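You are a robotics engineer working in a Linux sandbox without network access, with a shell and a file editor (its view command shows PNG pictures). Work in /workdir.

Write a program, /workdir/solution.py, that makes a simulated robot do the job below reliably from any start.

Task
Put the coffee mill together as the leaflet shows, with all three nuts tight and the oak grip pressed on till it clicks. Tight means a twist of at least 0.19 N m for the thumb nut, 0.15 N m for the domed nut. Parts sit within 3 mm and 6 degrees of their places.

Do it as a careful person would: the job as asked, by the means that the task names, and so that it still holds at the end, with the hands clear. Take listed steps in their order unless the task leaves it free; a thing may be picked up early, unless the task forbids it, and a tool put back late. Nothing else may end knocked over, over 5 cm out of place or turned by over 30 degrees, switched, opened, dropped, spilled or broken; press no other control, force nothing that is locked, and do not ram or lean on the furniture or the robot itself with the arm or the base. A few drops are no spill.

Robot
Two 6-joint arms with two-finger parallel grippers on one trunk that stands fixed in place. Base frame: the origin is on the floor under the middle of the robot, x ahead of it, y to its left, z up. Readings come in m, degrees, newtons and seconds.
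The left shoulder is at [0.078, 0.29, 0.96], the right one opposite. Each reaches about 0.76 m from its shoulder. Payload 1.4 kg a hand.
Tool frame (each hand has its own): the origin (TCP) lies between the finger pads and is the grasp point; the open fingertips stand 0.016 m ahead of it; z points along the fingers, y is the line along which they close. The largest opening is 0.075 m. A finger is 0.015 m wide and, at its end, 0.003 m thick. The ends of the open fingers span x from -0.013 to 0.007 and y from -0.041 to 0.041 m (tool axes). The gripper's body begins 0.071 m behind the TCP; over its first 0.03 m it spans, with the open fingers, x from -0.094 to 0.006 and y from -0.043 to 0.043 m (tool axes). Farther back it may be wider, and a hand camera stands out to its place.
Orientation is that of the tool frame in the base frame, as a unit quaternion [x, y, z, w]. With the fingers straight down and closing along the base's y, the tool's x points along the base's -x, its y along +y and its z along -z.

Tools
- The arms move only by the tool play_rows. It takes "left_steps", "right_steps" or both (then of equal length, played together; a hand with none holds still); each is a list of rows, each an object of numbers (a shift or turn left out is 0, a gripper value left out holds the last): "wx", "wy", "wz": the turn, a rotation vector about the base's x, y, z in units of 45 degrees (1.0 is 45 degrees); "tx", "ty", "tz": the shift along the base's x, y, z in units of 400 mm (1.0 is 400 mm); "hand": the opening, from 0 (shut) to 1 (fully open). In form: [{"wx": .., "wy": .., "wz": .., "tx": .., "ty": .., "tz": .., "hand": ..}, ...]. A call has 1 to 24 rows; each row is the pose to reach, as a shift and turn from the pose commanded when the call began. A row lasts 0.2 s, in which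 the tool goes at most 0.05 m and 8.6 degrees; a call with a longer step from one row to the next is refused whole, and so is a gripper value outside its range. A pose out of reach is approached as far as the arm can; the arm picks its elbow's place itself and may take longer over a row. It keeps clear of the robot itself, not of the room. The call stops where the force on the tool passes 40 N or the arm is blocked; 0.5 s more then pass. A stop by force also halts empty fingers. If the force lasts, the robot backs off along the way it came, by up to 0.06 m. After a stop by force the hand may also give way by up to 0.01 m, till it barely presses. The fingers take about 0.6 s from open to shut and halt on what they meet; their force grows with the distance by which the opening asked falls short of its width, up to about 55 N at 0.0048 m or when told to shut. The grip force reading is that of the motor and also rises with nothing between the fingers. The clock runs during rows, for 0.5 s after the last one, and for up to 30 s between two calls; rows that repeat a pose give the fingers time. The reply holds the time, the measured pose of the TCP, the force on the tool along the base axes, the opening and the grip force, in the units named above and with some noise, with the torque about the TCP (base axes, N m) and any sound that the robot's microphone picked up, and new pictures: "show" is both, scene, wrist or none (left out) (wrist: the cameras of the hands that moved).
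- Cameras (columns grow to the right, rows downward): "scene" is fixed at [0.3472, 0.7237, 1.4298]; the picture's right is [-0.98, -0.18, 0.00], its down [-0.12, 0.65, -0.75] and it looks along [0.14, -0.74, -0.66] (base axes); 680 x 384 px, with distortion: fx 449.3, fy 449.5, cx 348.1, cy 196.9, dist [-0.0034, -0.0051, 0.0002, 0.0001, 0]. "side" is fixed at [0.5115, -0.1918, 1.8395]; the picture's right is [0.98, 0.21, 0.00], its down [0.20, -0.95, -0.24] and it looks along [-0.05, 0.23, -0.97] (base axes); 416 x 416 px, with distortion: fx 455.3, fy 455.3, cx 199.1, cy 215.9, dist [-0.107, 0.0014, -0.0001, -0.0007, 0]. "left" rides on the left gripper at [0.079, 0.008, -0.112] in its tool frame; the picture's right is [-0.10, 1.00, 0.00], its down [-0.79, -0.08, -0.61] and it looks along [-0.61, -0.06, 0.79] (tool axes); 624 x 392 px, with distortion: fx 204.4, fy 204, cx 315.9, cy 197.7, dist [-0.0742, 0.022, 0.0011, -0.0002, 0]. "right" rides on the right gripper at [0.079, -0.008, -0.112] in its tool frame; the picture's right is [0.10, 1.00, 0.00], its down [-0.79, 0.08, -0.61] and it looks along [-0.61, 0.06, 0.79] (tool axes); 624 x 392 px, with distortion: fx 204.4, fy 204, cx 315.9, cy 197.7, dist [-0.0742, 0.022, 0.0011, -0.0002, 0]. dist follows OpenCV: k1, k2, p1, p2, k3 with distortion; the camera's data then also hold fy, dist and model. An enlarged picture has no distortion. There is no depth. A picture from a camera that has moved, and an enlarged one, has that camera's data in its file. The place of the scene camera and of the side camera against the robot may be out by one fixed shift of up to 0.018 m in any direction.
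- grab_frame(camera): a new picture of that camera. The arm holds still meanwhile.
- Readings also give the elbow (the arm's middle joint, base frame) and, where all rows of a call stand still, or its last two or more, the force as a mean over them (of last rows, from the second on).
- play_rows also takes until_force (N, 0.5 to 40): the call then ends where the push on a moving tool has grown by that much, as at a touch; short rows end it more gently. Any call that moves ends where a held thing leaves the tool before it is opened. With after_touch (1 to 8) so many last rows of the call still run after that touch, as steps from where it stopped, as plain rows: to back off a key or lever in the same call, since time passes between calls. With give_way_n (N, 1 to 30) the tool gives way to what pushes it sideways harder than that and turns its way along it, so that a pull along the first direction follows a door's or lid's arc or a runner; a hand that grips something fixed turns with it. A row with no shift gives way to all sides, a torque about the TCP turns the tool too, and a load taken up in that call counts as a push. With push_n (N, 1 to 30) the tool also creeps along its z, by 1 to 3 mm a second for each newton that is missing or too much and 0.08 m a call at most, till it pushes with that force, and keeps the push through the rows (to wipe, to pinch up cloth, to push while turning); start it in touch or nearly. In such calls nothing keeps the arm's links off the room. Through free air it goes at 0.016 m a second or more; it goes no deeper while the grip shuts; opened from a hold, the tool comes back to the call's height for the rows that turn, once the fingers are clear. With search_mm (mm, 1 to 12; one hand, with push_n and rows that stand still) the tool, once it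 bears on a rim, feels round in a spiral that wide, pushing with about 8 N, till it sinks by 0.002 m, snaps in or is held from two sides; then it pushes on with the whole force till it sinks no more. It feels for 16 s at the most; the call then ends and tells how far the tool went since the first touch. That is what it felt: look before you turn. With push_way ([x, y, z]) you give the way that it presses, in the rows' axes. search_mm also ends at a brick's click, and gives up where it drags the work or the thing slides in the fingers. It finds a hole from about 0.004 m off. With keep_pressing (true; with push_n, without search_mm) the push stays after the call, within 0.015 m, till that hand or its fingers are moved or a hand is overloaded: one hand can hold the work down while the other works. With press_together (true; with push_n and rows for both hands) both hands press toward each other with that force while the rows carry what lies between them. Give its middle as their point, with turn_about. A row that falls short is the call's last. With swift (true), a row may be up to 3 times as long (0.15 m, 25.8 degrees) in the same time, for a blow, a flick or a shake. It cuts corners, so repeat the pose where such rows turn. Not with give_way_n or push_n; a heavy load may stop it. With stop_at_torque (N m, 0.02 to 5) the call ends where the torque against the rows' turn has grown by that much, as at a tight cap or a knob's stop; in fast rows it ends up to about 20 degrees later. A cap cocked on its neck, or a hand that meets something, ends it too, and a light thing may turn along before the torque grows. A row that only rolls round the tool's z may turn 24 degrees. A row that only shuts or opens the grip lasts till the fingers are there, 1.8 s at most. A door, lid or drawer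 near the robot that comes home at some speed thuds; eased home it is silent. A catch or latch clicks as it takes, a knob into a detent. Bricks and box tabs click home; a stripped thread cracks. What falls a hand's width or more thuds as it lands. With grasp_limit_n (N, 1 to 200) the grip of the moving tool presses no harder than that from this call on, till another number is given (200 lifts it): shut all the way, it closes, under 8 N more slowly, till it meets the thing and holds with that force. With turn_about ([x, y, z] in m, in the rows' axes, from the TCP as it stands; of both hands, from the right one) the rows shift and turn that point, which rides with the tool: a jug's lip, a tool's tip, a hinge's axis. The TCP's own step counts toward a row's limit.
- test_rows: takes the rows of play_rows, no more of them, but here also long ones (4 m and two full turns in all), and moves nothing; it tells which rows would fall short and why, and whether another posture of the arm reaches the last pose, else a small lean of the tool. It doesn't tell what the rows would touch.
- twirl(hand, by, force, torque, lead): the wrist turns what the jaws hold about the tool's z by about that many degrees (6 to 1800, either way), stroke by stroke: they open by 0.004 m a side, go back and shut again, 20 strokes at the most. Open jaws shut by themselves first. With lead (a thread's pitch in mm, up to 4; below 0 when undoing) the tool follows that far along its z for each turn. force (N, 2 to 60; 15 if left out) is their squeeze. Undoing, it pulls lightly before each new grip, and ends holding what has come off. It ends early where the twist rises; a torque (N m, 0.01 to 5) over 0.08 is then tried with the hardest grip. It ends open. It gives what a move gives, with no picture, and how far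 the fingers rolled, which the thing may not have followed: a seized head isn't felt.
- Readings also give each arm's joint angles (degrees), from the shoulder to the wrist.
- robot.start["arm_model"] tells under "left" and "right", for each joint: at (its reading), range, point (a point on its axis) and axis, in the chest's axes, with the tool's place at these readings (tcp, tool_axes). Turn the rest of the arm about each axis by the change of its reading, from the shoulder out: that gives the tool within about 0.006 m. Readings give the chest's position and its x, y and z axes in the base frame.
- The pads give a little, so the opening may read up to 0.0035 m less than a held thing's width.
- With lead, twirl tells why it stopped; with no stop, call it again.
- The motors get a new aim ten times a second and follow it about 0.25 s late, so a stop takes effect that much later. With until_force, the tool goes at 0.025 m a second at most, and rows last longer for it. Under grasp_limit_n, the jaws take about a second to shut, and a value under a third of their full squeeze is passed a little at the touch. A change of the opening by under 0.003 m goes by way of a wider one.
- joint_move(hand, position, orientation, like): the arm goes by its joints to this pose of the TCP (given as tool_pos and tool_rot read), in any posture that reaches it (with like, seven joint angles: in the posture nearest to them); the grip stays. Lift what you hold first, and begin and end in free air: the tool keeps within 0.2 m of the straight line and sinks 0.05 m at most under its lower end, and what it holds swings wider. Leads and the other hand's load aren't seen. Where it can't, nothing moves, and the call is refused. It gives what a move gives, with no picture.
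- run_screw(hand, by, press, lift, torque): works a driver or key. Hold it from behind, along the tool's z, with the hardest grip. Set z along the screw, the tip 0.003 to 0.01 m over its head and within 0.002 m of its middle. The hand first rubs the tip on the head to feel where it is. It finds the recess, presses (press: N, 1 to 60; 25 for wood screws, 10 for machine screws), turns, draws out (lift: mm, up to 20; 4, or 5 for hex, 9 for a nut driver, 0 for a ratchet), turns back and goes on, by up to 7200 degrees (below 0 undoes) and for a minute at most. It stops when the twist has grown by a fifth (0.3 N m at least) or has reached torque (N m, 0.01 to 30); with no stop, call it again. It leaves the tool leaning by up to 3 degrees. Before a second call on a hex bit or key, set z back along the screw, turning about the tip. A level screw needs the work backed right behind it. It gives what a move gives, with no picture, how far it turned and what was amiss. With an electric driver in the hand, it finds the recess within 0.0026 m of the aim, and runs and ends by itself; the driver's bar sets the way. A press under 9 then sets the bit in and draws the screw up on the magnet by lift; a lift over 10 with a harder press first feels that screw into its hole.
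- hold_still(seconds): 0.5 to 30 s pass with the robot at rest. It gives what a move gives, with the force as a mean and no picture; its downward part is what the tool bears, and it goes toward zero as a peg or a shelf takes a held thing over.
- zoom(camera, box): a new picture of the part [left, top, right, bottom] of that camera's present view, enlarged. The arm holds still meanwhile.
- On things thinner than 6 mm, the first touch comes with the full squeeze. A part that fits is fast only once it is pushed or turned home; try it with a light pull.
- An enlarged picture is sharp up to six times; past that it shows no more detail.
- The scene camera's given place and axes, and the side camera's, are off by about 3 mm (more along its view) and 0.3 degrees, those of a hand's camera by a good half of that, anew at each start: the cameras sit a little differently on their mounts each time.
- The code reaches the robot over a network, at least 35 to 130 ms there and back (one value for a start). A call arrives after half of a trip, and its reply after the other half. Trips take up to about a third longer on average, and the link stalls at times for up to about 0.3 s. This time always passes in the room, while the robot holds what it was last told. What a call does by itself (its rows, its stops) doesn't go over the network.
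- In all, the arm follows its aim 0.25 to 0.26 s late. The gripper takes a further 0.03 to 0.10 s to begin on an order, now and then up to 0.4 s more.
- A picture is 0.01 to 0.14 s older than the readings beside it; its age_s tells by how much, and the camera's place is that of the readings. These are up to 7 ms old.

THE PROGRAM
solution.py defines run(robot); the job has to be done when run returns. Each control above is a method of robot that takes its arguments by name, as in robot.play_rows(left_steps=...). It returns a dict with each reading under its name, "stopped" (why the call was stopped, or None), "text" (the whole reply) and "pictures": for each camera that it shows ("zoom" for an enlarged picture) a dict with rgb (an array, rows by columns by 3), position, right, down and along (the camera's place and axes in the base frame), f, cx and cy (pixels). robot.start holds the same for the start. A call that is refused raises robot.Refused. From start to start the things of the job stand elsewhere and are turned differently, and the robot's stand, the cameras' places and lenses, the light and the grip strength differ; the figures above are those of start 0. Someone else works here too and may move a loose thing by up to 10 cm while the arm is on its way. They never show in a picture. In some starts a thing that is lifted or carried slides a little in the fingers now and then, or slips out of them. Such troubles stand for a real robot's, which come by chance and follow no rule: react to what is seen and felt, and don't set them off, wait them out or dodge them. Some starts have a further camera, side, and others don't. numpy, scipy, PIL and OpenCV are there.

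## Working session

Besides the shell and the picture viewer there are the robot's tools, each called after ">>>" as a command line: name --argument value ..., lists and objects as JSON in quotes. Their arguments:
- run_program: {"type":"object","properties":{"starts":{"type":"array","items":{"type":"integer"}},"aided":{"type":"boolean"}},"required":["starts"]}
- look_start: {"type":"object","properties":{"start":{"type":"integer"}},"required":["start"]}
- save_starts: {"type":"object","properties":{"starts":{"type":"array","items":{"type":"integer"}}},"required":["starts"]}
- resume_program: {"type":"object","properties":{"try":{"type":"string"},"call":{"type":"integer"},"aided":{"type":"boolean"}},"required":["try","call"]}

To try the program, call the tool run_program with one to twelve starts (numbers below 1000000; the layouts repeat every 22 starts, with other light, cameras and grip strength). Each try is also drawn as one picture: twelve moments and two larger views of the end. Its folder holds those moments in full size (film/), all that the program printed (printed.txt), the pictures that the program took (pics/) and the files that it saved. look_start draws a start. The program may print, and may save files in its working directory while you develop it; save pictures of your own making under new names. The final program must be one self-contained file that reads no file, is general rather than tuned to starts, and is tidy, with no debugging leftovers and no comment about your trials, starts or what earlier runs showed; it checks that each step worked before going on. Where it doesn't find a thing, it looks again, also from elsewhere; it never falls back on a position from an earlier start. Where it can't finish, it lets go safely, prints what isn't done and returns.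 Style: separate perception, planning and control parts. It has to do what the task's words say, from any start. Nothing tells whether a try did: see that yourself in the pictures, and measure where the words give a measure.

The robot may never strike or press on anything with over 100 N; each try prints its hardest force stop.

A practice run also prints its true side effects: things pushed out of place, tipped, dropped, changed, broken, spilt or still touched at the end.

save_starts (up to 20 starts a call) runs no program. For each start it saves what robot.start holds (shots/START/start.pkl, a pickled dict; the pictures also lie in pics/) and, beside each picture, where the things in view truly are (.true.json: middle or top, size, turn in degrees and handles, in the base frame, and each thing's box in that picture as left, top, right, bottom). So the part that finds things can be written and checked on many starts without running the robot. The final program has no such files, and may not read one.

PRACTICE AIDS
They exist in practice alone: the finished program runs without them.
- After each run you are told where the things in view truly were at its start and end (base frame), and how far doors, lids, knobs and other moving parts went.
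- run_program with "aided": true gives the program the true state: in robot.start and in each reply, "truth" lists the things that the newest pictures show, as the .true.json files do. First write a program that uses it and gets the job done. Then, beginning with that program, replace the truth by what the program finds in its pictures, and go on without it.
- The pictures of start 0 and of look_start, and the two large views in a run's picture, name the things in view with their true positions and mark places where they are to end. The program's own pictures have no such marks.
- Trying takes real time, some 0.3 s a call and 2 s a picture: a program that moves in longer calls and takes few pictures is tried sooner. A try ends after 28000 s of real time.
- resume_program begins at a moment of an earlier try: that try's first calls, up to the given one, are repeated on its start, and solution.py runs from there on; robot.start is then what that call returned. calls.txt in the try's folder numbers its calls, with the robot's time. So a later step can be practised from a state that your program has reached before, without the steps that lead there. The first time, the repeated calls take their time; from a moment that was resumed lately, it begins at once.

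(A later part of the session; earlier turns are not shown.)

```bash
cd /workdir; cat src/e_calib.py src/f_detect.py
```

```text
from d_vision import *


# ======================================================================================
# Perception: where the hands and their cameras truly are
# ======================================================================================

class Calibration:
    """The true poses of a tool and its camera, from the joint readings.

    Its values: shift and turn of the arm's foot, joint offsets, their sag under the hand's
    weight, and shift and turn of the camera on its mount."""

    FOOT, OFFSET, SAG, MOUNT = slice(0, 6), slice(6, 12), slice(12, 18), slice(18, 24)
    ERRORS = np.r_[[20 * MM] * 3, [3 * DEG] * 3, [3 * DEG] * 6, np.array([1e-3, 3, 3, 6, 6, 1e-3]) * DEG,
                   [1.7 * MM] * 3, [0.17 * DEG] * 3]

    def __init__(self, side, start):
        self.arm = Kinematics(side, start)
        self.values = np.zeros(24)
        self.given_mount = self.arm.forward(self.arm.joints(start)).inv() @ camera_pose(start["pictures"][side])

    @property
    def mount(self):
        return self.given_mount.nudged(self.values[self.MOUNT])

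    @property
    def foot(self):
        return Pose(self.arm.base).nudged(self.values[self.FOOT]) @ Pose(-self.arm.base)

    def bend(self, q):
        pose, points, axes = self.arm.chain(q)
        lever = pose([-0.04, 0, -0.1]) - points
        return self.values[self.OFFSET] + self.values[self.SAG] * (lever[:, 0] * axes[:, 1] - lever[:, 1] * axes[:, 0])

    def tool(self, q):
        return self.foot @ self.arm.forward(q + self.bend(q))

    def camera(self, q):
        return self.tool(q) @ self.mount

    def joints(self, pose):
        """The readings at which the tool truly has this pose, or None."""
        true = self.arm.inverse(self.foot.inv() @ pose)
        return None if true is None else true - self.bend(true - self.values[self.OFFSET])

    def sensitivity(self, q):
        """How the camera's pose changes with each value."""
        before, columns = self.camera(q), []
        for i in range(len(self.values)):
            self.values[i] += 1e-5
            after = self.camera(q)
            self.values[i] -= 1e-5
            turn = after.R @ before.R.T
            columns.append([*(after.p - before.p), turn[2, 1], turn[0, 2], turn[1, 0]])
        return np.array(columns).T / 1e-5


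def free_mask(view):
    """The pixels that the gripper leaves free."""
    mask = np.full(view.rgb.shape[:2], 255, np.uint8)
    for body in view.riders:
        for solid in body.shape.solids:
            corners = body.pose(solid)
            pixels = view.project(corners[view.pose.local(corners)[:, 2] > 0.01])
            if len(pixels) > 2:
                cv2.fillConvexPoly(mask, cv2.convexHull(np.clip(pixels, -4000, 4000).astype(np.int32)), 0)
    return cv2.erode(mask, np.ones((9, 9), np.uint8))


def feature_tracks(views):
    """Spots that several views share: for each sighting its view, its spot and its pixel."""
    sift, pixels, looks = cv2.SIFT_create(700, contrastThreshold=0.015), [], []
    for view in views:
        keys, look = sift.detectAndCompute(cv2.cvtColor(view.rgb, cv2.COLOR_RGB2GRAY), free_mask(view))
        pixels.append(np.array([key.pt for key in keys]).reshape(-1, 2) - 0.25)
        looks.append(unit(np.sqrt(look)) if keys else np.zeros((0, 128), np.float32))
    first = np.cumsum([0] + [len(p) for p in pixels])
    links = [np.zeros((0, 2), int)]
    for i, j in combinations([k for k in range(len(views)) if len(pixels[k]) > 20], 2):
        apart = 1 - looks[i] @ looks[j].T
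        two = np.partition(apart, 1, axis=1)
        b = apart.argmin(1)
        a = np.flatnonzero((two[:, 0] < 0.55 * two[:, 1]) & (apart.argmin(0)[b] == np.arange(len(b))))
        if len(a) < 14:
            continue
        rays = [(pixels[k][n] - views[k].centre) / views[k].f for k, n in ((i, a), (j, b[a]))]
        good = cv2.findEssentialMat(*rays, np.eye(3), cv2.RANSAC, 0.99, 1 / views[i].f, 60)[1]
        if good is not None and good.sum() >= 12:
            links.append(np.c_[first[i] + a, first[j] + b[a]][good[:, 0] > 0])
    links = np.concatenate(links)
    graph = sparse.coo_matrix((np.ones(len(links)), links.T), shape=(first[-1],) * 2)
    spot = sparse.csgraph.connected_components(graph, directed=False)[1]
    seen_in = np.repeat(np.arange(len(views)), np.diff(first))
    count = np.bincount(spot)
    distinct = np.bincount(np.unique(spot * len(views) + seen_in) // len(views))
    keep = ((count >= 3) & (count == distinct))[spot]
    return seen_in[keep], np.unique(spot[keep], return_inverse=True)[1], np.concatenate(pixels)[keep]


def sum_by(index, values, count):
    total = np.zeros((count, *values.shape[1:]))
    np.add.at(total, index, values)
    return total


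class Adjustment:
    """Adjusts the calibrations until the views agree on the spots and things they share.

    Each shot is (calibration, joints, views), its views taken from one pose. The spots that
    the pictures share end up as places; each shot may be off by a little play of its own."""

    PLAY = np.repeat([0.6 * MM, 0.2 * DEG], 3)

    def __init__(self, shots):
        self.shots, self.views = shots, [views[0] for _, _, views in shots]
        self.arms = list(dict.fromkeys(calibration for calibration, _, _ in shots))
        self.seen_in, self.spot, pixels = feature_tracks(self.views)
        if len(pixels) < 100:
            raise Trouble("the pictures share too few spots to calibrate the arms")
        self.count, self.play = self.spot.max() + 1, np.zeros((len(shots), 6))
        self.f = np.array([view.f for view in self.views])[self.seen_in, None]
        self.seen = (pixels - np.array([view.centre for view in self.views])[self.seen_in]) / self.f
        R, eye = self.cameras()
        rays = np.einsum("nij,nj->ni", R, unit(np.c_[self.seen, np.ones(len(pixels))]))
        across = np.eye(3) - rays[:, :, None] * rays[:, None]
        self.places = np.linalg.solve(
            sum_by(self.spot, across + 0.01 * np.eye(3), self.count),
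            sum_by(self.spot, across @ eye[..., None] + 0.01 * (eye + 0.5 * rays)[..., None], self.count))[..., 0]
        for turn, slack in enumerate(np.r_[np.geomspace(20, 0.5, 22), [0.5] * 4]):
            if turn < 4 or turn % 4 == 0:
                self.linearise()
            self.step(slack)

    def cameras(self):
        return (np.array([getattr(view.pose, part) for view in self.views])[self.seen_in] for part in "Rp")

    def linearise(self):
        n, size = len(self.shots), len(Calibration.ERRORS)
        self.M = np.c_[np.zeros((6 * n, size * len(self.arms))), np.eye(6 * n)]
        for i, (calibration, q, _) in enumerate(self.shots):
            self.M[6 * i:6 * i + 6, size * self.arms.index(calibration):][:, :size] = calibration.sensitivity(q)

    def eliminate(self, seen_in, item, A, B, r):
        """Normal equations of the views alone, from rows A (item), B (view) and misses r;
        and the items' steps as a function of the views' step."""
        n, count = len(self.shots), item.max() + 1
        At, Bt = A.transpose(0, 2, 1), B.transpose(0, 2, 1)
        loose = np.linalg.inv(sum_by(item, At @ A, count) + 300 * np.eye(3))
        tie = sum_by(item * n + seen_in, Bt @ A, count * n).reshape(count, 6 * n, 3)
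        pull, eased = sum_by(item, At @ r, count), tie @ loose
        H = block_diag(*sum_by(seen_in, Bt @ B, n)) - np.tensordot(eased, tie, ((0, 2), (0, 2)))
        g = sum_by(seen_in, Bt @ r, n).ravel() - (eased @ pull).sum(0)[:, 0]
        return H, g, loose, lambda step: (loose @ (pull - tie.transpose(0, 2, 1) @ step[:, None]))[..., 0]

    def step(self, slack, more_H=0, more_g=0):
        R, eye = self.cameras()
        offset = self.places[self.spot] - eye
        c = np.einsum("nji,nj->ni", R, offset)
        depth, axes = np.maximum(c[:, 2:], 0.03), R.transpose(0, 2, 1)
        miss = (self.seen - c[:, :2] / depth) * self.f
        w = 1 / (0.5 * np.sqrt(1 + (miss ** 2).sum(1, keepdims=True) / slack ** 2))
        A = (self.f * w / depth)[..., None] * (axes[:, :2] - (c[:, :2] / depth)[..., None] * axes[:, 2:])
        B = np.concatenate([-A, np.cross(A, offset[:, None])], 2)
        H, g, loose, follow = self.eliminate(self.seen_in, self.spot, A, B, (miss * w)[..., None])
        for i, (calibration, q, views) in enumerate(self.shots):
            tip = views[0].pose(calibration.mount.inv().p)
            J = carry(tip - views[0].pose.p)[:3] / (10 * MM)
            H[6 * i:6 * i + 6, 6 * i:6 * i + 6] += J.T @ J
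            g[6 * i:6 * i + 6] += J.T @ (calibration.arm.forward(q).p - tip) / (10 * MM)
        stiffness = np.r_[np.tile(Calibration.ERRORS, len(self.arms)), np.tile(self.PLAY, len(self.shots))] ** -2
        values = np.concatenate([calibration.values for calibration in self.arms] + [self.play.ravel()])
        step = np.linalg.solve(self.M.T @ (H + more_H) @ self.M + np.diag(stiffness), self.M.T @ (g + more_g) - stiffness * values)
        self.places += follow(self.M @ step)
        self.play += step[-self.play.size:].reshape(-1, 6)
        for calibration, change in zip(self.arms, step[:-self.play.size].reshape(len(self.arms), -1)):
            calibration.values += change
        for (calibration, q, views), play in zip(self.shots, self.play):
            for view in views:
                view.move_to(calibration.camera(q).nudged(play))
        worst = np.zeros(self.count)
        np.maximum.at(worst, self.spot, np.linalg.norm(miss, axis=1))
        self.sure = (worst < 1.0) & (np.trace(loose, axis1=1, axis2=2) < (4 * MM) ** 2)
        return self.M @ step

    def level(self, things, others):
        """Bring in things that rest on the table: they fix its plane. Adjusts their places too."""
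        sightings = []
        for i, (_, _, views) in enumerate(self.shots):
            for k, thing in enumerate(things):
                view = max(views, key=lambda v: v.f * v.inside(v.project(thing.pose(thing.shape.corners[::7]))).all())
                if view.inside(view.project(thing.centre), 10) and thing.shape.radius * view.scale(thing.centre) > 9:
                    fit = Fit([thing], spread(4, 1.5), [body for body in [*things, *others] if body is not thing]).locate(view)
                    if fit.quality > 0.55 and fit.shown > 25:
                        sightings.append((i, k, view.pose.inv() @ fit.pose, fit))
        seen_in, item = np.array([s[:2] for s in sightings]).reshape(-1, 2).T
        if len(set(item)) < 3:
            raise Trouble("too few parts are in sight to find the table")
        for slack in (30, 10, 5, 3, 3, 3):
            A, B, r = [], [], []
            for i, k, seen, fit in sightings:
                camera, pose = self.views[i].pose, things[k].pose
                root = np.linalg.cholesky(np.linalg.inv(fit.cov + spread(0.15, 0.05))).T
                miss = root @ pose.step_to(camera @ seen)
                w = 1 / np.sqrt(1 + (miss @ miss) / slack ** 2)
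                A.append(w * root[:, [0, 1, 5]])
                B.append(-w * root @ carry(pose.p - camera.p))
                r.append(w * miss[:, None])
            H, g, _, follow = self.eliminate(seen_in, item, np.array(A), np.array(B), np.array(r))
            for thing, (x, y, yaw) in zip(things, follow(self.step(0.5, H, g))):
                thing.pose = thing.pose.nudged([x, y, 0, 0, 0, yaw])
        log('level', np.bincount(seen_in), np.bincount(item), np.median([norm(x) for x in r]))
from e_calib import *


# ======================================================================================
# Perception: the table and what stands on it
# ======================================================================================

class Grid:
    """Square cells over a part of the table: rows run along x, columns along y."""

    def __init__(self, low, high, cell):
        self.low, self.cell = np.array(low, float), cell
        self.shape = tuple(np.ceil((np.array(high) - low) / cell).astype(int))

    def index(self, points):
        cells = np.rint((points[..., :2] - self.low) / self.cell).astype(int)
        return np.clip(cells[..., 0], 0, self.shape[0] - 1), np.clip(cells[..., 1], 0, self.shape[1] - 1)

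    def place(self, row, column):
        return self.low + self.cell * np.stack([row, column], -1)

    def paint(self, image, points, value):
        """Raise the image to the value over the convex hull of the points."""
        cells = np.stack(self.index(points), -1)
        (a, b), (c, d) = cells.min(0), cells.max(0) + 1
        mask = np.zeros((c - a, d - b), np.uint8)
        cv2.fillConvexPoly(mask, cv2.convexHull((cells - [a, b])[:, ::-1].astype(np.int32)), 1)
        np.maximum(image[a:c, b:d], value, out=image[a:c, b:d], where=mask > 0)

    def rectify(self, view, image, height):
        """An image of the view as it lies on the level plane at that height; zero outside of it."""
        K = np.array([[view.f, 0, view.centre[0]], [0, view.f, view.centre[1]], [0, 0, 1]])
        H = K @ view.pose.R.T @ np.c_[[0, self.cell, 0], [self.cell, 0, 0], [*self.low, height] - view.pose.p]
        flat = cv2.warpPerspective(image, H, self.shape[::-1], flags=cv2.INTER_LINEAR | cv2.WARP_INVERSE_MAP)
        rows, columns = np.ogrid[:self.shape[0], :self.shape[1]]
        flat[H[2, 0] * columns + H[2, 1] * rows + H[2, 2] < 0.05] = 0
        return flat


FLOOR = Grid((0.0, -0.7), (1.0, 0.8), 2 * MM)


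def disc(radius):
    return cv2.getStructuringElement(cv2.MORPH_ELLIPSE, (2 * radius + 1,) * 2)


def tint(rgb):
    """Colour without brightness, and brightness, as logarithms."""
    r, g, b = np.moveaxis(np.log(np.asarray(rgb, np.float32) + 6), -1, 0)
    return np.stack([r - g, b - g, g], -1)


def table_top(views, things):
    """The cells of the floor grid on which the table's bare top shows, or a known thing stands."""
    seen, bare = np.zeros((2, *FLOOR.shape), np.float32)
    around = np.zeros(FLOOR.shape, np.uint8)
    FLOOR.paint(around, np.array([thing.pose.p for thing in things]), 1)
    flats = []
    for view in views:
        free = FLOOR.rectify(view, free_mask(view), TABLE) == 255
        flats.append((free, tint(FLOOR.rectify(view, cv2.blur(view.rgb, (3, 3)), TABLE)).astype(np.float16)))
    usual = np.median(np.concatenate([colour[free & (around > 0)][::7] for free, colour in flats]), axis=0)
    for free, colour in flats:
        seen += free
        bare += free & (np.abs(colour - usual) < [0.12, 0.12, 1.0]).all(-1)
    top = (bare > 0.3 * seen).astype(np.uint8)
    for thing in things:
        FLOOR.paint(top, thing.pose(thing.shape.corners), 1)
    return cv2.morphologyEx(cv2.morphologyEx(top, cv2.MORPH_CLOSE, disc(5)), cv2.MORPH_OPEN, disc(8)) > 0


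def strange_heights(spots, things):
    """The heights of the chest, and of whatever else the spots show above the table."""
    heights = np.full(FLOOR.shape, TABLE, np.float32)
    spots = spots[(spots[:, 2] > TABLE + 0.015) & (spots[:, 0] > 0.3) & (spots[:, :2] < [0.99, 0.79]).all(1)]
    for thing in things:
        corners, local = thing.shape.corners, thing.pose.local(spots)
        spots = spots[((local < corners.min(0) - 0.02) | (local > corners.max(0) + 0.02)).any(1)]
    for spot in spots:
        near = spots[np.linalg.norm(spots - spot, axis=1) < 0.04]
        if len(near) > 2:
            FLOOR.paint(heights, near, np.median(near[:, 2]))
    heights = cv2.dilate(heights, disc(4))
    FLOOR.paint(heights, CHEST.shape.corners, CHEST.shape.corners[:, 2].max())
    return heights


class Scene:
    """What is known of the table: its things, and which of them make up the mill so far."""

    def __init__(self, things, top, strange):
        self.things, self.top, self.strange = things, top, strange
        self.box = self.first(BOX)
        self.mill = [self.box]

    def first(self, kind):
        return next(thing for thing in self.things if thing.kind is kind)

    def loose(self, kind=None):
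        return [thing for thing in self.things if thing not in self.mill and kind in (None, thing.kind)]

    def without(self, *things):
        return [thing for thing in self.things if thing not in things]

    def move_mill(self, pose):
        change = pose @ self.box.pose.inv()
        for thing in self.mill:
            thing.pose = pose if thing is self.box else change @ thing.pose
```

```bash
cd /workdir; cat src/g_plan.py
```

```text
from f_detect import *


# ======================================================================================
# Planning
# ======================================================================================

SPARE = 12 * MM
NEVER = np.inf
PARK = (-35, -5, 88, 82, 0, 0)


@cache
def hand_skin(opening_mm):
    parts = [*gripper(Pose(), opening_mm * MM), Body(CAMERA, Pose())]
    return np.concatenate([body.pose(body.shape.skin) for body in parts])


class Relief:
    """How high things stand over each cell of the table, widened by a tight and by a loose margin."""

    def __init__(self, scene, bodies):
        self.heights = scene.strange.copy()
        for body in bodies:
            for solid in body.shape.solids:
                corners = body.pose(solid)
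                FLOOR.paint(self.heights, corners, corners[:, 2].max())
        self.tight, self.loose = cv2.dilate(self.heights, disc(1)), cv2.dilate(self.heights, disc(5))

    def room(self, points):
        """The least height of the points above the tight relief, and above what the loose one adds to the table."""
        cells = FLOOR.index(points)
        loose = self.loose[cells]
        return (points[:, 2] - self.tight[cells]).min(), np.where(loose > TABLE + MM, points[:, 2] - loose, 1).min()


def limbs(arm, q):
    """Points along the underside of the forearm and the wrist."""
    _, points, axes = arm.model.chain(q + arm.calibration.bend(q))
    line = np.concatenate([np.linspace(points[2], points[3], 16), np.linspace(points[3], points[4], 6)])
    return arm.calibration.foot(np.concatenate([line + k * axes[2] - 0.045 * UP for k in (-0.035, -0.012, 0.012, 0.035)]))


def posture(arm, tool):
    """The joints for a tool pose and the cost of that posture."""
    q = arm.calibration.joints(tool)
    if q is None:
        return None, NEVER
    margin = np.minimum(q - arm.model.low, arm.model.high - q).min() / DEG
    if margin < 2.5 or q[2] < 19 * DEG:
        return None, NEVER
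    return q, 0.4 * np.exp(-margin / 4) + max(0.0, 1 - q[2] / (55 * DEG)) ** 2 * 4 + 0.03 * q[5] ** 2


def rate(arm, tool, opening, relief, shifts=()):
    """The cost of having the hand at a pose, from which it must also reach by the shifts."""
    q, cost = posture(arm, tool)
    for shift in shifts:
        if cost < NEVER:
            cost += 0.5 * posture(arm, tool.moved(shift))[1]
    if cost == NEVER:
        return NEVER
    tight, loose = relief.room(np.r_[tool(hand_skin(round(opening / MM))), limbs(arm, q)])
    return NEVER if tight < MM else cost + 0.8 * np.clip(1 - loose / (8 * MM), 0, 1)


def standoff(body, tool):
    """The shift back along the fingers that takes them clear above a body."""
    rise = body.pose(body.shape.corners)[:, 2].max() - tool([0, 0, 0.017])[2] + 0.018
    return -tool.R[:, 2] * np.clip(rise / max(-tool.R[2, 2], 0.5), 0.04, 0.1)


def lifted(arm, q, level, skin):
    """Joints on the way from q until the skin lies above the level: straight up, then back from the shoulder."""
    path, tool = [q], arm.calibration.tool(q)
    straight = True
    while arm.calibration.tool(path[-1])(skin)[:, 2].min() < level and len(path) < 40:
        higher = posture(arm, tool.moved(UP * 0.015 * len(path)))[0] if straight else None
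        straight = higher is not None and higher[2] > 32 * DEG
        path.append(higher if straight else path[-1] + np.array([0, -2.5, 1.5, 0, 0, 0]) * DEG)
    return path


def route(arm, goal, opening, relief, load=None):
    """Joints on a low way that takes the hand, and the load's points in its frame, clear over everything."""
    skin = hand_skin(round(opening / MM))
    skin = skin if load is None else np.r_[skin, load]
    for level in TABLE + np.arange(0.03, 0.34, 0.03):
        up, down = lifted(arm, arm.q, level, skin), lifted(arm, goal, level, skin)
        across = arm.between(up[-1], down[-1], 0.012)
        for i, q in enumerate(across):
            tight, loose = relief.room(np.r_[arm.calibration.tool(q)(skin), limbs(arm, q)])
            if min(tight, loose) < (0.014 if 0 < i < len(across) - 2 else 0.006):
                break
        else:
            return up[:0:-2][::-1] + down[:0:-2] + [goal]
    raise Trouble("the arm finds no free way")


def turning(foot, azimuth):
    """The tool's pose round a nut with its foot there."""
    return Pose(foot + 0.0195 * UP, tool_turn(azimuth))


def longest_run(flags):
    """The slice of the longest unbroken row of true flags."""
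    runs = ndimage.find_objects(ndimage.label(flags)[0])
    return max((run for run, in runs), key=lambda run: run.stop - run.start, default=slice(0, 0))


class Move:
    """An arm takes a thing by a grasp at one of its like poses and brings it to an end pose."""

    def __init__(self, cost=NEVER, arm=None, thing=None, grasp=None, start=None, end=None):
        self.cost, self.arm, self.thing, self.grasp, self.start, self.end = cost, arm, thing, grasp, start, end


def cheapest(moves):
    return min(moves, key=lambda move: move.cost, default=Move())


class Planner:
    """Chooses arms, grasps and places."""

    DRAWER_OUT, DRAWER_IN = Pose([0, -0.1855, LEDGE * MM]), Pose([0, -0.102, LEDGE * MM])

    def __init__(self, scene, arms):
        self.scene, self.arms = scene, arms
        self.shunned = []

    def relief(self, *left_out):
        return Relief(self.scene, self.scene.without(*left_out))

    def taking(self, arm, thing, grasp, pose, relief):
        """The best of the like poses at which to take or leave a thing that stands at the pose."""
        moves = []
        for like in thing.kind.alike(pose):
            tool = like @ grasp.tool
            if tool.R[2, 2] < -0.4 and abs(tool.R[2, 1]) < 0.55:
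                shifts = standoff(Body(thing.shape, pose), tool), 0.03 * UP
                cost = rate(arm, tool, grasp.width + SPARE, relief, shifts) + 1.2 * (1 + tool.R[2, 2])
                cost += sum(a is arm and norm(tool.step_to(t) / np.repeat([0.02, 0.3], 3)) < 1 for a, t in self.shunned)
                moves.append(Move(cost + grasp.cost, arm, thing, grasp, like))
        return cheapest(moves)

    def seating(self, arm, grasp, seat, relief, box):
        """The best of the like poses at which to leave a part in its seat."""
        if seat.kind is DRAWER:
            tool = box @ self.DRAWER_IN @ grasp.tool
            out = box.R @ (self.DRAWER_OUT.p - self.DRAWER_IN.p)
            cost = rate(arm, tool, grasp.width + 8 * MM, relief, [-0.05 * tool.R[:, 2], out + 0.03 * UP])
            if cost < NEVER:
                cost += rate(arm, tool.moved(out), grasp.width, relief) / 2 + 3 * (1 + tool.R[2, 2])
            return Move(cost, arm, grasp=grasp, end=box @ self.DRAWER_IN)
        moves = []
        for like in seat.kind.alike(box @ seat.pose):
            tool = like.moved((seat.rest - seat.pose.p[2]) * UP) @ grasp.tool
            rise = (seat.over + 0.014 - seat.rest) * UP
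            cost = rate(arm, tool, grasp.width + 8 * MM, relief, [rise, standoff(Body(seat.kind.shape, like), tool)])
            moves.append(Move(2 * cost + 3 * (1 + tool.R[2, 2]), arm, grasp=grasp, end=like))
        return cheapest(moves)

    def seatings(self, seat, relief, box=None):
        moves = [self.seating(arm, grasp, seat, relief, box or self.scene.box.pose)
                 for arm in self.arms for grasp in seat.kind.grasps]
        return sorted((move for move in moves if move.cost < NEVER), key=lambda move: move.cost)

    def direct(self, thing, pose, seatings, relief):
        """The best move that brings a thing from the pose into its seat without putting it down."""
        best = Move()
        for seating in seatings:
            if seating.cost >= best.cost:
                break
            move = self.taking(seating.arm, thing, seating.grasp, pose, relief)
            move.cost, move.end = move.cost + seating.cost, seating.end
            best = cheapest([best, move])
        return best

    def spots(self, thing, relief, reserved, toward):
        """Free places on the table for a thing, the handiest first."""
        free = self.scene.top & (relief.heights < TABLE + MM) & (reserved == 0)
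        space = cv2.distanceTransform(free.astype(np.uint8), cv2.DIST_L2, 5) * FLOOR.cell
        edge = cv2.distanceTransform(self.scene.top.astype(np.uint8), cv2.DIST_L2, 5) * FLOOR.cell
        half = np.ptp(thing.shape.corners, axis=0)[:2] / 2
        rows, columns = np.mgrid[:FLOOR.shape[0]:8, :FLOOR.shape[1]:8].reshape(2, -1)
        places, gap = FLOOR.place(rows, columns), space[rows, columns] - half.min()
        away = np.linalg.norm(places - toward.model.base[:2], axis=1)
        liking = (np.abs(away - 0.36) / 0.1 + np.linalg.norm(places - thing.pose.p[:2], axis=1) / 0.25
                  + np.exp(-(gap - half.max() + half.min()) / 0.03) + 2 * np.exp(-(edge[rows, columns] - half.min()) / 0.03))
        chosen = []
        for i in np.argsort(liking):
            if gap[i] < 0.012 or any(norm(places[i] - other) < 0.04 for other in chosen):
                continue
            poses = [upright([*places[i], TABLE], yaw) @ Pose(-thing.shape.centre * [1, 1, 0])
                     for yaw in np.arange(0, 2 * np.pi / thing.kind.turns - 1e-6, np.pi / 6)]
            poses = [pose for pose in poses if space[FLOOR.index(pose(thing.shape.skin[::3]))].min() > 0.01]
            if poses:
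                chosen.append(places[i])
                yield poses

    def staging(self, thing, seatings, toward, reserved, relief):
        """The best move that puts a thing down elsewhere, counting the cost of seating it from there."""
        takings = [self.taking(arm, thing, grasp, thing.pose, relief) for arm in self.arms for grasp in thing.kind.grasps]
        takings = sorted((move for move in takings if move.cost < NEVER), key=lambda move: move.cost)
        best, tried = Move(), 0
        for poses in islice(self.spots(thing, relief, reserved, toward), 60 * bool(takings)):
            for pose in poses:
                first = Move()
                for taking in takings:
                    if taking.cost < first.cost:
                        leaving = self.taking(taking.arm, thing, taking.grasp, pose, relief)
                        first = cheapest([first, Move(taking.cost + leaving.cost, taking.arm, thing, taking.grasp, taking.start, leaving.start)])
                if first.cost < best.cost:
                    onward = self.direct(thing, pose, seatings[:12], relief).cost
                    first.cost += min(onward, 8 + 10 * norm(pose.p[:2] - toward.model.base[:2]))
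                    best = cheapest([best, first])
            tried += best.cost < NEVER
            if tried > (3 if best.cost < 8 else 12):
                break
        return best

    def next_move(self, seat, reserved):
        """The move that brings a part nearer to this seat, and whether it ends there."""
        things = self.scene.loose(seat.kind)
        seatings = self.seatings(seat, self.relief(*things))
        if not seatings:
            raise Trouble(f"no arm reaches the place of the {seat.kind.name}")
        reliefs = [self.relief(thing) for thing in things]
        move = cheapest(self.direct(thing, thing.pose, seatings, relief) for thing, relief in zip(things, reliefs))
        if move.cost > seatings[0].cost + 2.5:
            other = cheapest(self.staging(thing, seatings, seatings[0].arm, reserved, relief) for thing, relief in zip(things, reliefs))
            if other.cost + 1.5 < move.cost:
                return other, False
        return move, True

    def lookout(self, arm, busy):
        """Joints from which an arm's camera sees the mill from the side, clear of the busy arm."""
        mill = self.scene.box.pose.p
        taken = np.linspace(busy.model.base, mill, 10)
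        best = NEVER, None
        for azimuth in range(PARK[0], 51, 5):
            wrist = arm.model.chain(arm.station([azimuth, *PARK[1:]]))[1][4] - 0.04 * UP
            facing = np.arctan2(*(mill - wrist)[1::-1])
            apart = np.linalg.norm((taken - wrist)[:, :2], axis=1)
            for aside in range(-30, 31, 15):
                q, cost = posture(arm, Pose(wrist, tool_turn(facing + aside * DEG, 48 * DEG)) @ Pose(arm.model.TOOL))
                cost += abs(aside) / 60 + abs(apart[-1] - 0.48) / 0.05 + max(0.0, 0.33 - apart.min()) / 0.01
                best = min(best, (cost, q), key=lambda option: option[0])
        return best[1]

    def lift_off(self, thing):
        """The shifts that raise a thing from the table, and first draw it out if it lies under the chest."""
        skin = thing.pose(thing.shape.skin)
        short = CHEST.shape.corners[:, 0].max() + 0.012 - skin[:, 0].min()
        if short < 0:
            return [0.03 * UP]
        taken = Relief(self.scene, self.scene.without(thing)).heights > np.maximum(self.scene.strange, TABLE + MM)
        space = cv2.distanceTransform((~taken).astype(np.uint8), cv2.DIST_L2, 5) * FLOOR.cell
        shifts = [heading(a) * short / np.cos(a) + 0.003 * UP for a in np.arange(-70, 71, 10) * DEG]
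        shift = max(shifts, key=lambda shift: min(space[FLOOR.index(skin + shift)].min(), 0.01) - 0.03 * norm(shift))
        return [0.003 * UP, shift, shift + 0.03 * UP]

    def pushing(self, box, relief):
        """The best way to push the drawer home with shut fingers."""
        home = box @ SEATS[0].pose
        out = box.R @ [0, -0.05, 0]
        return cheapest(Move(rate(arm, home @ push.tool, 0, relief, [out, out + 0.05 * UP]) + 2 * (1 + push.tool.R[2, 2]), arm, grasp=push)
                        for arm in self.arms for push in DRAWER_PUSHES)

    def stroke(self, nut, relief):
        """The arm and the widest range of azimuths through which it can turn a nut at this pose."""
        options = []
        for arm in self.arms:
            azimuths = np.arctan2(*(nut.p - arm.model.base)[1::-1]) + np.arange(100, -101, -10) * DEG
            free = [rate(arm, turning(nut.p, azimuth), 0.034, relief, [0.012 * UP]) < 3 for azimuth in azimuths]
            options.append((arm, azimuths[longest_run(free)]))
        return max(options, key=lambda option: len(option[1]))

    def bracing(self, arm, turner, azimuths):
        """Where an arm's shut fingers bar the crank's way, and the azimuths that this leaves to the hand on the domed nut."""
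        box, crank = self.scene.box.pose, self.scene.first(CRANK)
        relief, posts = self.relief(crank), []
        home = np.arctan2(*(arm.model.base - box.p)[1::-1])
        for way, aside, lean, roll in np.array([*product(range(-80, 81, 20), (-40, -20, 0, 20, 40), (40, 52, 64, 76), (-90, -60, 0, 60, 90))]) * DEG:
            tips = box([0, 0, SHOULDER * MM - 0.004]) + 0.072 * heading(home + way)
            tool = Pose(tips, tool_turn(home + way + np.pi + aside, lean) @ rot_z(roll)) @ Pose([0, 0, -0.016])
            cost = rate(arm, tool, 0, relief, [-0.06 * tool.R[:, 2]])
            posts.append(Move(cost + 0.5 * abs(aside) + 0.5 * np.cos(lean), arm, end=tool))
        tools = [turning(box([0, 0, SPINDLE_TIP * MM - 0.01]), azimuth) for azimuth in azimuths]
        swept = [KDTree(np.r_[tool(hand_skin(36)), limbs(turner, turner.calibration.joints(tool))]) for tool in tools]
        best, left = Move(), []
        for post in sorted(posts, key=lambda post: post.cost):
            if post.cost >= best.cost:
                break
            points = np.r_[post.end(hand_skin(0)[::3]), limbs(arm, arm.calibration.joints(post.end))]
            low = crank.pose.local(points[points[:, 2] < box.p[2] + 0.23])
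            if np.linalg.norm(low[:, :2] - np.clip(low[:, :2], 0, [0.097, 0]), axis=1).min() < 0.02:
                continue
            run = longest_run([tree.query(points, distance_upper_bound=0.025)[0].min() > 0.025 for tree in swept])
            post.cost += (len(azimuths) - len(azimuths[run])) / 5
            if len(azimuths[run]) > 7 and post.cost < best.cost:
                best, left = post, azimuths[run]
        return best, left

    def dragging(self, goal):
        """The best grasp by which to slide the box to the goal."""
        box, moves = self.scene.box, []
        bare = Relief(self.scene, [thing for thing in self.scene.things if thing.kind in (RACK, SPINDLE)])
        relief = Relief(self.scene, self.scene.loose() + [Body(STUD_PAIR, box.pose)])
        step = box.pose.step_to(goal)
        for arm in self.arms:
            for grasp in BOX.grasps:
                move = self.taking(arm, box, grasp, box.pose, relief)
                for share in (0.25, 0.5, 0.75, 1.0):
                    if move.cost < NEVER:
                        tool = box.pose.nudged(step * share) @ grasp.tool
                        move.cost += rate(arm, tool, grasp.width + SPARE, bare, [-0.04 * tool.R[:, 2]]) / 4
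                move.end = goal
                moves.append(move)
        return cheapest(moves)

    def swept(self, goal, grid=FLOOR):
        """The cells that the box passes on its way to the goal, and those that its drawer then needs."""
        cells, start = np.zeros(grid.shape, np.uint8), self.scene.box.pose
        step = start.step_to(goal)
        margin = 0.079 + 0.012 * (norm(step) > 0.01)
        for share in np.linspace(0, 1, 2 + int(abs(step[5]) / 0.2 + norm(step[:3]) / 0.03)):
            grid.paint(cells, start.nudged(step * share)([(x, y, 0) for x in (-margin, margin) for y in (-margin, margin)]), 2)
        grid.paint(cells, goal([(x, y, 0) for x in (-0.062, 0.062) for y in (-0.225, 0)]), 1)
        return cells

    def in_the_way(self, cells, grid=FLOOR):
        return [thing for thing in self.scene.loose() if cells[grid.index(thing.pose(thing.shape.skin[::3]))].any()]

    def workable(self, goal):
        """The cost of fitting the drawer and turning the nuts with the box at the goal."""
        fixed = [thing for thing in self.scene.loose() if thing.kind is RACK] + [Body(BOX.shape, goal)]
        relief = Relief(self.scene, fixed)
        cost = cheapest(self.seatings(SEATS[0], relief, goal)).cost + self.pushing(goal, relief).cost
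        if cost < NEVER:
            relief = Relief(self.scene, fixed + [Body(SPINDLE.shape, goal @ SEATS[2].pose)])
            for seat in SEATS:
                if seat.kind in (NUT, DOME):
                    span = len(self.stroke(goal @ seat.pose, relief)[1])
                    cost += NEVER if span < 11 else (21 - span) / 15
        return cost

    def work_place(self):
        """The move that slides the box to where the arms can work on it, past as few parts as may be."""
        scene, start = self.scene, self.scene.box.pose
        coarse = Grid(FLOOR.low, FLOOR.place(*FLOOR.shape), 4 * FLOOR.cell)
        held = cv2.dilate(Relief(scene, scene.loose(RACK)).heights, disc(2))[::4, ::4] > TABLE + MM
        off = ~scene.top[::4, ::4]
        bases = np.array([arm.model.base[:2] for arm in self.arms])
        places = [start.p[:2]] + [(x, y) for x in np.arange(0.26, 0.47, 0.02) for y in np.arange(-0.36, 0.37, 0.03)]
        options = []
        for place in places:
            near, far = np.sort(np.linalg.norm(bases - place, axis=1))
            if 0.29 < near < 0.4 and far < 0.68:
                for turn in np.arange(-180, 180, 15) * DEG:
                    goal = upright([*place, TABLE], start.yaw + turn)
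                    cells = self.swept(goal, coarse)
                    foot = coarse.index(goal([(x, y, 0) for x in (-0.07, 0, 0.07) for y in (-0.07, 0, 0.07)]))
                    if not off[foot].any() and not held[cells > 0].any() and off[cells == 2].mean() < 0.12:
                        cost = (0.5 * len(self.in_the_way(cells, coarse)) + 0.5 * abs(turn) + 3 * norm(goal.p - start.p)
                                + 6 * max(0.0, far - 0.5) + 12 * max(0.0, near - 0.36))
                        options.append((cost, goal))
        best, found = Move(), 0
        for cost, goal in sorted(options, key=lambda option: option[0]):
            if cost + 1 > best.cost or found > 8:
                break
            cost += self.workable(goal)
            if cost < best.cost:
                move = self.dragging(goal) if norm(start.step_to(goal)) > 0.01 else Move(-0.5, end=goal)
                move.cost += cost
                best, found = cheapest([best, move]), found + (move.cost < NEVER)
        return best
```

```bash
cd /workdir; cat src/h_arm.py src/j_job.py dev/rig.py dev/dry.py dev/load.py dev/dbg.py
```

```text
from g_plan import *


# ======================================================================================
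# Control: one arm
# ======================================================================================

def paces(step, pace):
    """How many rows a shift and turn take."""
    return int(max(norm(step[:3]), norm(step[3:]) / (170 * DEG)) / pace) + 1


class Arm:
    """Moves an arm and takes its pictures.

    The joints trail their aims by their friction, so each aim leads its goal in the way of travel."""

    FRICTION = np.array([0.23, 0.65, 0.35, 0.15, 0.22, 0.22]) * DEG
    WIDEST = 0.075
    SHORT = "out of reach"

    def __init__(self, robot, side):
        self.robot, self.side = robot, side
        self.calibration = Calibration(side, robot.start)
        self.model = self.calibration.arm
        self.lens = robot.start["pictures"][side]
        self.load = self.hold = None
        self.read(robot.start)
        self.goal = self.aim = self.q

    def read(self, reply):
        self.reply = reply
        self.q = self.model.joints(reply)
        self.opening = reply[self.side + "_opening"]
        self.force = np.array(reply[self.side + "_force"])
        self.twist = reply[self.side + "_ft_torque"][2]
        if self.load:
            self.load.pose = self.tool @ self.hold

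    @property
    def tool(self):
        return self.calibration.tool(self.q)

    @property
    def wanted(self):
        return self.calibration.tool(self.goal)

    def station(self, degrees):
        """Joint angles that are given for the right arm, mirrored for the left."""
        return np.array(degrees) * DEG * [self.model.sign, 1, 1, 1, self.model.sign, self.model.sign]

    def between(self, a, b, pace):
        """Joint angles from a to b, in steps no longer than the pace."""
        n = max(paces(self.model.jacobian(q) @ (b - a), pace) for q in (a, (a + b) / 2, b))
        return [a + (b - a) * k / n for k in range(1, n + 1)]

    def play(self, path, opening=None, pace=0.045, rest=1, touching=False, **options):
        """Run through a list of joint goals. Returns why the robot stopped early, or None."""
        moving = np.ptp([self.goal, *path], axis=0) > 0.04 * DEG
        longest = 0.144 if options.get("swift") else 0.048
        aims, lead = [self.aim], np.zeros(6)
        for goal in path or [self.goal]:
            lead = np.sign(goal - self.goal) * self.FRICTION * moving
            if len(aims) == 1 and pace < 0.02:
                aims += self.between(self.aim, self.goal + lead, longest)
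            for q in self.between(self.goal, goal, pace):
                aims += self.between(aims[-1], q + lead, longest)
            self.goal = goal
        aims = aims[1:] + aims[-1:] * rest
        for first in range(0, len(aims), 24):
            origin, rows = self.model.forward(self.aim), []
            for self.aim in aims[first:first + 24]:
                step = origin.step_to(self.model.forward(self.aim)) / np.repeat([0.4, 45 * DEG], 3)
                rows.append(dict(zip(("tx", "ty", "tz", "wx", "wy", "wz"), step.tolist())))
                if opening is not None:
                    rows[-1]["hand"] = float(np.clip(opening / self.WIDEST, 0, 1))
            self.read(self.robot.play_rows(**{self.side + "_steps": rows}, **options))
            stop = self.reply["stopped"] or (self.SHORT if self.SHORT in self.reply["text"] else None)
            if stop:
                self.lose_aim()
                return stop
        if not touching:
            miss = self.q - self.goal
            self.aim = self.aim + np.where(np.abs(miss) > self.FRICTION, miss, 0.5 * miss * moving)
            self.goal = self.q
        return None

    def lose_aim(self):
        self.goal = self.aim = self.q

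    def line(self, *poses, pace=0.04, **options):
        """Carry the tool along straight lines."""
        path, here = [], self.wanted
        for pose in poses:
            step = here.step_to(pose)
            n = paces(step, pace)
            path += [self.calibration.joints(here.nudged(step * k / n)) for k in range(1, n + 1)]
            here = pose
        if any(q is None for q in path):
            raise Trouble("the arm does not reach")
        return self.play(path, pace=1.1 * pace, **options)

    def settle(self, pose, within, pace):
        """Go to a pose in free air, and once or twice more if the tool comes to rest off it."""
        for _ in range(3):
            self.line(pose, pace=pace)
            if norm(self.tool.p - pose.p) < within:
                return

    def wrist_step(self, point, shift, turn):
        """The change of the wrist's joints that shifts a point sideways and turns it about the upright."""
        J = (carry(point - self.tool.p) @ self.model.jacobian(self.q))[[0, 1, 5], 3:] * [[1], [1], [0.05]]
        return np.r_[0, 0, 0, np.linalg.solve(J.T @ J + 5e-5 * np.eye(3), J.T @ [*shift[:2], 0.05 * turn])]

    def nudge(self, point, shift, turn=0.0, **options):
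        """Make a small move with the wrist, whose friction is least."""
        return self.play([self.goal + self.wrist_step(point, shift, turn)], **options)

    def grip(self, opening, force=200, touching=True):
        return self.play([], opening, touching=touching, grasp_limit_n=force)

    def view(self, picture):
        return View.of(picture, self.calibration.camera(self.q), gripper(self.tool, self.opening))

    def look(self, points=None, most=6.0):
        """A picture, enlarged to the points if there are any."""
        if points is None:
            reply = self.robot.grab_frame(camera=self.side)
            return self.view(reply["pictures"][self.side])
        size = np.array(self.lens["rgb"].shape[1::-1])
        c = self.calibration.camera(self.q).local(points)
        c = np.clip(c[:, :2] / np.maximum(c[:, 2:], 0.02), -1.6, 1.6)
        square = (c ** 2).sum(1, keepdims=True)
        k1, k2 = self.lens["dist"][:2]
        pixels = np.clip(c * (1 + k1 * square + k2 * square ** 2) * self.lens["f"] + [self.lens["cx"], self.lens["cy"]], 0, size)
        box = size * np.clip((np.ptp(pixels, axis=0) / size).max(), 1 / most, 1)
        corner = np.clip((pixels.min(0) + pixels.max(0) - box) / 2, 0, size - box)
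        reply = self.robot.zoom(camera=self.side, box=[int(x) for x in (*corner, *(corner + box))])
        return self.view(reply["pictures"]["zoom"])
from i_skills import *


class Job:
    STATIONS = ((-10, 4, 88, 80, 0, 0), (-15, 30, 62, 82, -8, 60), (5, 38, 52, 82, 10, 95), (15, 28, 56, 76, 0, 0),
                (28, 34, 60, 84, 0, -90), (45, 22, 72, 54, 5, 10), (50, 32, 62, 84, -5, 0), (62, 28, 62, 82, 12, -65),
                (52, 4, 88, 82, -10, -30), (25, 0, 97, 70, 15, 40))
    HALVES = ([32, 50, 312, 226], [312, 50, 592, 226])

    def __init__(self, robot):
        self.arms = [Arm(robot, side) for side in SIDES]
        self.reserved = np.zeros(FLOOR.shape, np.uint8)
        self.done = 0

    def survey(self):
        shots = []
        for arm in self.arms:
            arm.play([arm.station(PARK)], Arm.WIDEST)
        for arm in self.arms:
            for station in self.STATIONS:
                arm.play([arm.station(station)])
                views = [arm.look()] + [arm.view(arm.robot.zoom(camera=arm.side, box=half)["pictures"]["zoom"]) for half in self.HALVES]
                shots.append((arm.calibration, arm.q, views))
            arm.play([arm.station(PARK)])
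        adjustment = Adjustment(shots)
        things = true_things(shots)
        adjustment.level([thing for thing in things if thing.pose.tilt < 0.1 and thing.pose.p[2] < 0.742 and thing.kind is not RACK], [])
        self.scene = Scene(things, table_top(adjustment.views, things), strange_heights(adjustment.places[adjustment.sure], things))
        self.worker = Worker(self.arms, self.scene)

    def make_room(self):
        worker, planner = self.worker, self.worker.planner
        plan = planner.work_place()
        log('work place', plan.cost, plan.arm and plan.arm.side, plan.end.p, plan.end.yaw / DEG, 'from', self.scene.box.pose.p, self.scene.box.pose.yaw / DEG)
        self.reserved = planner.swept(plan.end)
        for thing in sorted(planner.in_the_way(self.reserved), key=lambda thing: -thing.pose.p[2]):
            relief = planner.relief(thing)
            seat = next(seat for seat in SEATS if seat.kind is thing.kind)
            seatings = planner.seatings(seat, Relief(self.scene, [Body(BOX.shape, plan.end)]), plan.end)
            move = planner.staging(thing, seatings, seatings[0].arm, self.reserved, relief)
            log('CLEAR', thing.kind.name, move.cost, move.arm.side, move.end.p)
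            worker.take(move)
            worker.leave(move)
        if plan.arm:
            worker.drag(planner.dragging(plan.end))

    def fit(self, seat):
        worker = self.worker
        if seat.kind is GRIP:
            worker.set_crank()
            checkpoint(self)
        while True:
            move, seats = worker.planner.next_move(seat, self.reserved)
            log('MOVE', seat.kind.name, seats, move.cost, move.arm.side, move.start.p, 'lean', np.arccos(-(move.end @ move.grasp.tool).R[2, 2]) / DEG)
            worker.take(move)
            if seats:
                break
            worker.leave(move)
        if seat.kind is DRAWER:
            worker.slide_drawer(move)
            worker.push_drawer(move.thing)
        else:
            worker.insert(move, seat)
        self.scene.mill.append(move.thing)
        if seat.twist:
            checkpoint(self)
            worker.screw(move.thing, seat)

    def run(self):
        steps = [self.survey, self.make_room] + [lambda seat=seat: self.fit(seat) for seat in SEATS]
        for step in steps[self.done:]:
            step()
            self.done += 1
            checkpoint(self)
"""runs the job with debug hooks, checkpoints and (optionally) truth for the first detection"""
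import sys;sys.path[:0]=['/workdir/dev','/workdir/src']
import dbg,builtins,os,pickle,time,traceback
from j_job import *
import truth
from load import true_bodies
class Counted:
    def __init__(s,robot,n=0): s.r=robot;s.n=n;s.start=robot.start;s.Refused=robot.Refused;dbg.S.robot=s
    def __getattr__(s,k):
        f=getattr(s.r,k)
        def call(**kw):
            s.n+=1;r=f(**kw)
            if k=='play_rows':
                with open('plays.pkl','ab') as o: pickle.dump((s.n,kw,{a:b for a,b in r.items() if a!='pictures'}),o)
            return r
        return call
REG={k:v for k,v in globals().items() if isinstance(v,(Shape,Kind))};REG.update({f'F{k}':v for k,v in FINGERS.items()});REG.update({'shape '+k.name:k.shape for k in KINDS})
REG.update({f'seat{i}':s for i,s in enumerate(SEATS)})
REG['chest']=CHEST.shape;Shape.limbs=();Shape.wires=np.zeros((0,7))
IDS={id(v):k for k,v in REG.items()}
class P(pickle.Pickler):
    def persistent_id(s,o):
        return 'robot' if isinstance(o,Counted) else IDS.get(id(o))
def checkpoint(job):
    n=dbg.S.robot.n
    with open(f'state_{n}.pkl','wb') as f: P(f).dump(job)
    log('CHECKPOINT',n,'done',job.done,'cpu %.0f'%time.process_time())
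    if job.done>=STOP[0]: raise KeyboardInterrupt
STOP=[99]
builtins.checkpoint=checkpoint
def unpickle(path,robot=None):
    class U(pickle.Unpickler):
        def persistent_load(s,k): return robot if k=='robot' else REG[k]
    return U(open(path,'rb')).load()
def restore(robot,folder,n): return unpickle(f'/workdir/runs/{folder}/state_{n}.pkl',Counted(robot,n))
def keep_survey(shots):
    raw=[(c.arm.side,q,[(v.rgb,v.f,v.centre) for v in vs]) for c,q,vs in shots]
    pickle.dump(dict(start=dbg.S.robot.start,raw=raw),open('survey.pkl','wb'))
def true_things(shots):
    keep_survey(shots)
    B=true_bodies(truth.things(int(os.getcwd().split('start')[-1])))
    s=[b for b in B if b.kind is SPINDLE][0]
    return B+[Thing(RACK,upright([*s.pose.p[:2],TABLE],s.pose.yaw))]
builtins.true_things=true_things;builtins.keep_survey=keep_survey
def go(robot,resume=None,stop=99,then=None):
    job=restore(robot,*resume) if resume else Job(Counted(robot));STOP[0]=stop
    try:
        (then or Job.run)(job)
    except KeyboardInterrupt: pass
    except Exception:
        t=traceback.format_exc();log(t);print(t.strip().split("\n")[-1])
def replay(run,n):
    """(view, fit) of a traced look"""
    import glob
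    d=glob.glob(f'/workdir/runs/{run}*')[0];out=[]
    for f in sorted(glob.glob(f'{d}/t/{n:04d}_*.pkl'),key=os.path.getmtime):
        png,f_,c,pose,riders,fit=unpickle(f);rgb=cv2.imdecode(png,1)
        out.append((View(rgb,f_,c,pose,riders),fit))
    return out
"""planner dry run with an ideal robot"""
from rig import *
import j_job,i_skills
class Fake:
    Refused=RuntimeError
    def __init__(s,start):
        s.start=start;s.K={k:Kinematics(k,start) for k in SIDES};s.q={k:s.K[k].joints(start) for k in SIDES};s.t=0;s.open={k:.075 for k in SIDES};s.width=0
    def play_rows(s,**kw):
        side='left' if 'left_steps' in kw else 'right';K=s.K[side];o=K.forward(s.q[side]);rows=kw[side+'_steps']
        r=rows[-1];P_=o.nudged(np.array([r[k] for k in('tx','ty','tz','wx','wy','wz')])*np.repeat([.4,45*DEG],3))
        s.q[side]=K.inverse(P_);s.t+=.2*len(rows)+.6
        if 'hand' in r: s.open[side]=max(r['hand']*.075,s.width-.001 if 'grasp_limit_n' in kw else 0)
        return {'t':s.t,'stopped':None,'text':'',side+'_opening':s.open[side],side+'_force':[0,0,0],side+'_ft_torque':[0,0,.3],'q':s.q[side]}
Arm.FRICTION=np.zeros(6)+1e-6
_j=Kinematics.joints;Kinematics.joints=lambda s,r:r['q'] if 'q' in r else _j(s,r)
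def sight(s,arm,bodies,cov,margin,view=None):
    f=Fit(bodies,cov);f.quality=.8;return f
Worker.sight=sight;Worker.watch_crank=lambda s,a,w=0:0;Worker.watch_pin=lambda s,a:SEATS[-1].pose.p;Worker.press=lambda s,a:0;Worker.sight_twice=lambda s,arm,thing,cov:(s.planner.lookout(s.idle(arm),arm)[0],sight(s,arm,[thing],cov,0))[1];Arm.look=lambda s,*a,**k:None
Worker.watch_nut=lambda s,arm,nut:setattr(nut,'pose',nut.pose.moved(-3*MM*UP))
_c=Worker.close_on
def close_on(s,move):
    move.arm.robot.width=move.grasp.width;return _c(s,move)
Worker.close_on=close_on
builtins.status=lambda *a:None;builtins.checkpoint=lambda j:None
builtins.log=lambda *a:dbg.log(*a) if not str(a[0]).startswith(' ') else None
def setup(n):
    job=Job(Fake(truth.start(n)));B=true_bodies(truth.things(n));s=[b for b in B if b.kind is SPINDLE][0];B+=[Thing(RACK,upright([*s.pose.p[:2],TABLE],s.pose.yaw))]
    f=f'/workdir/maps/{n}.pkl'
    if os.path.exists(f): top,strange=pickle.load(open(f,'rb'))
    else:
        top=np.zeros(FLOOR.shape,np.uint8);FLOOR.paint(top,np.concatenate([b.pose(b.shape.corners) for b in B]),1);top=cv2.dilate(top,disc(10))>0;strange=strange_heights(np.zeros((0,3)),B)
    job.scene=Scene(B,top,strange);job.worker=Worker(job.arms,job.scene);job.done=1
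    return job
if __name__=='__main__':
    for n in map(int,sys.argv[1:]):
        print('== layout',n);job=setup(n);t=time.process_time()
        try: job.run()
        except Exception: print(traceback.format_exc()[-700:])
        print('cpu %.0f sim %.0f'%(time.process_time()-t,job.arms[0].robot.t))
import sys;sys.path[:0]=["/workdir/dev","/workdir/src"];import dbg
from draw import *
from e_calib import *
import time,truth
SH={'mill box':BOX,'grounds drawer':DRAWER,'ring burr':RING,'burr spindle':SPINDLE,'copper hopper':HOPPER,'iron bridge':BRIDGE,'coil spring':SPRING,'grind wheel':WHEEL,'nylon collar':COLLAR,'iron crank':CRANK,'long brass spacer':SPACER,'domed nut':DOME,'oak grip':GRIP,'thumb nut':NUT}
def true_pose(t):
    S=SH[t['name']].shape;R=rot_z(t['yaw']*DEG)
    if t['tilt']>45: R=R@rot_y(np.pi/2);return Pose(np.array(t['centre'])-R@S.centre,R)
    p=np.array(t['centre'])-R@S.centre;p[2]=t['foot_top_z'][0];return Pose(p,R)
def true_bodies(T):
    B=[]
    for t in T:
        if t['name'] in SH: b=Thing(SH[t['name']],true_pose(t));b.name=t['name'];B.append(b)
    return B
def load(folder):
    D=pickle.load(open(folder+'/survey.pkl','rb'));C={s:Calibration(s,D['start']) for s in SIDES};shots=[]
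    for side,q,vs in D['raw']:
        c=C[side];shots.append((c,q,[View(*v,c.camera(q),gripper(c.tool(q),.075)) for v in vs]))
    A=Adjustment(shots)
    return A,D.get('T') or truth.things(int(folder.split('start')[-1])),D
RUNS=['/workdir/runs/014_start142','/workdir/runs/014_start137','/workdir/runs/014_start139','/workdir/runs/013_start141']
def report(A):
    print('   play',A.play.std(0)/np.repeat([MM,DEG],3))
    for c in A.arms: v=c.values;print('   foot',v[:3]/MM,v[3:6]/DEG,'off',v[6:12]/DEG,'sag',v[13:17]/DEG,'mount',v[18:21]/MM)
if __name__=='__main__':
    for f in RUNS:
        t=time.time();A,T,D=load(f);print(f[-9:],'%.1f'%(time.time()-t),A.sure.sum())
        B=[b for b in true_bodies(T) if b.pose.tilt<.1 and b.pose.p[2]<.742];P0=np.array([b.pose.p for b in B])
        for k in range(2):
            t=time.time();A.level(B,[]);print('  level %.1f'%(time.time()-t))
        report(A)
        P=np.array([b.pose.p for b in B]);X=np.c_[P0[:,:2],np.ones(len(P))];M=np.linalg.lstsq(X,P[:,:2],rcond=None)[0];print(M.ravel()*1000,np.abs(X@M-P[:,:2]).max(1)/MM)
"""debug hooks, injected as builtins (their call lines are stripped from the final program)"""
import os;os.environ['OPENBLAS_NUM_THREADS']='1'
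import builtins,pickle,time,sys,numpy as np,cv2
np.set_printoptions(precision=2,suppress=True,linewidth=170)
class S: robot=None;file=None;n=0;pics=True
def log(*a):
    t=' '.join('%.2f'%x if isinstance(x,(float,np.floating)) else str(x) for x in a)
    if S.robot is None: print(t);return
    if S.file is None: S.file=open('log.txt','w')
    S.file.write(f'{S.robot.n} {t}\n');S.file.flush()
def trace(view,fit,text):
    from draw import draw
    from a_base import MM,DEG
    d=fit.guess.step_to(fit.pose)/np.repeat([MM,DEG],3)
    log(f'  see {text} q{fit.quality:.2f} n{fit.shown:.0f} d',np.round(d,1))
    if S.robot is not None and S.pics:
        os.makedirs('t',exist_ok=True);S.n+=1
        import rig
        with open(f't/{S.robot.n:04d}_{S.n%10}.pkl','wb') as f: rig.P(f).dump((cv2.imencode('.png',view.rgb)[1],view.f,view.centre,view.pose,view.riders,fit))
        cv2.imwrite(f't/{S.robot.n:04d}_{S.n%10}.jpg',draw(view,[fit.bodies],1,others=fit.others,text=f'{S.robot.n} {text} {fit.quality:.2f}')[...,::-1])
def status(arm,text=''):
    from a_base import MM,DEG
    r=arm.reply;x=[l for l in r['text'].split('\n') if 'sound' in l.lower() or 'heard' in l.lower()]
    log(f'  {text}: t{r["t"]:.0f} short',np.round(arm.tool.step_to(arm.wanted)/np.repeat([MM,DEG],3),1),'F',np.round(arm.force),'open %.1f'%(arm.opening/MM),r['stopped'] or '',x or '')
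builtins.log=log;builtins.trace=trace;builtins.status=status;builtins.checkpoint=lambda *a:None
```

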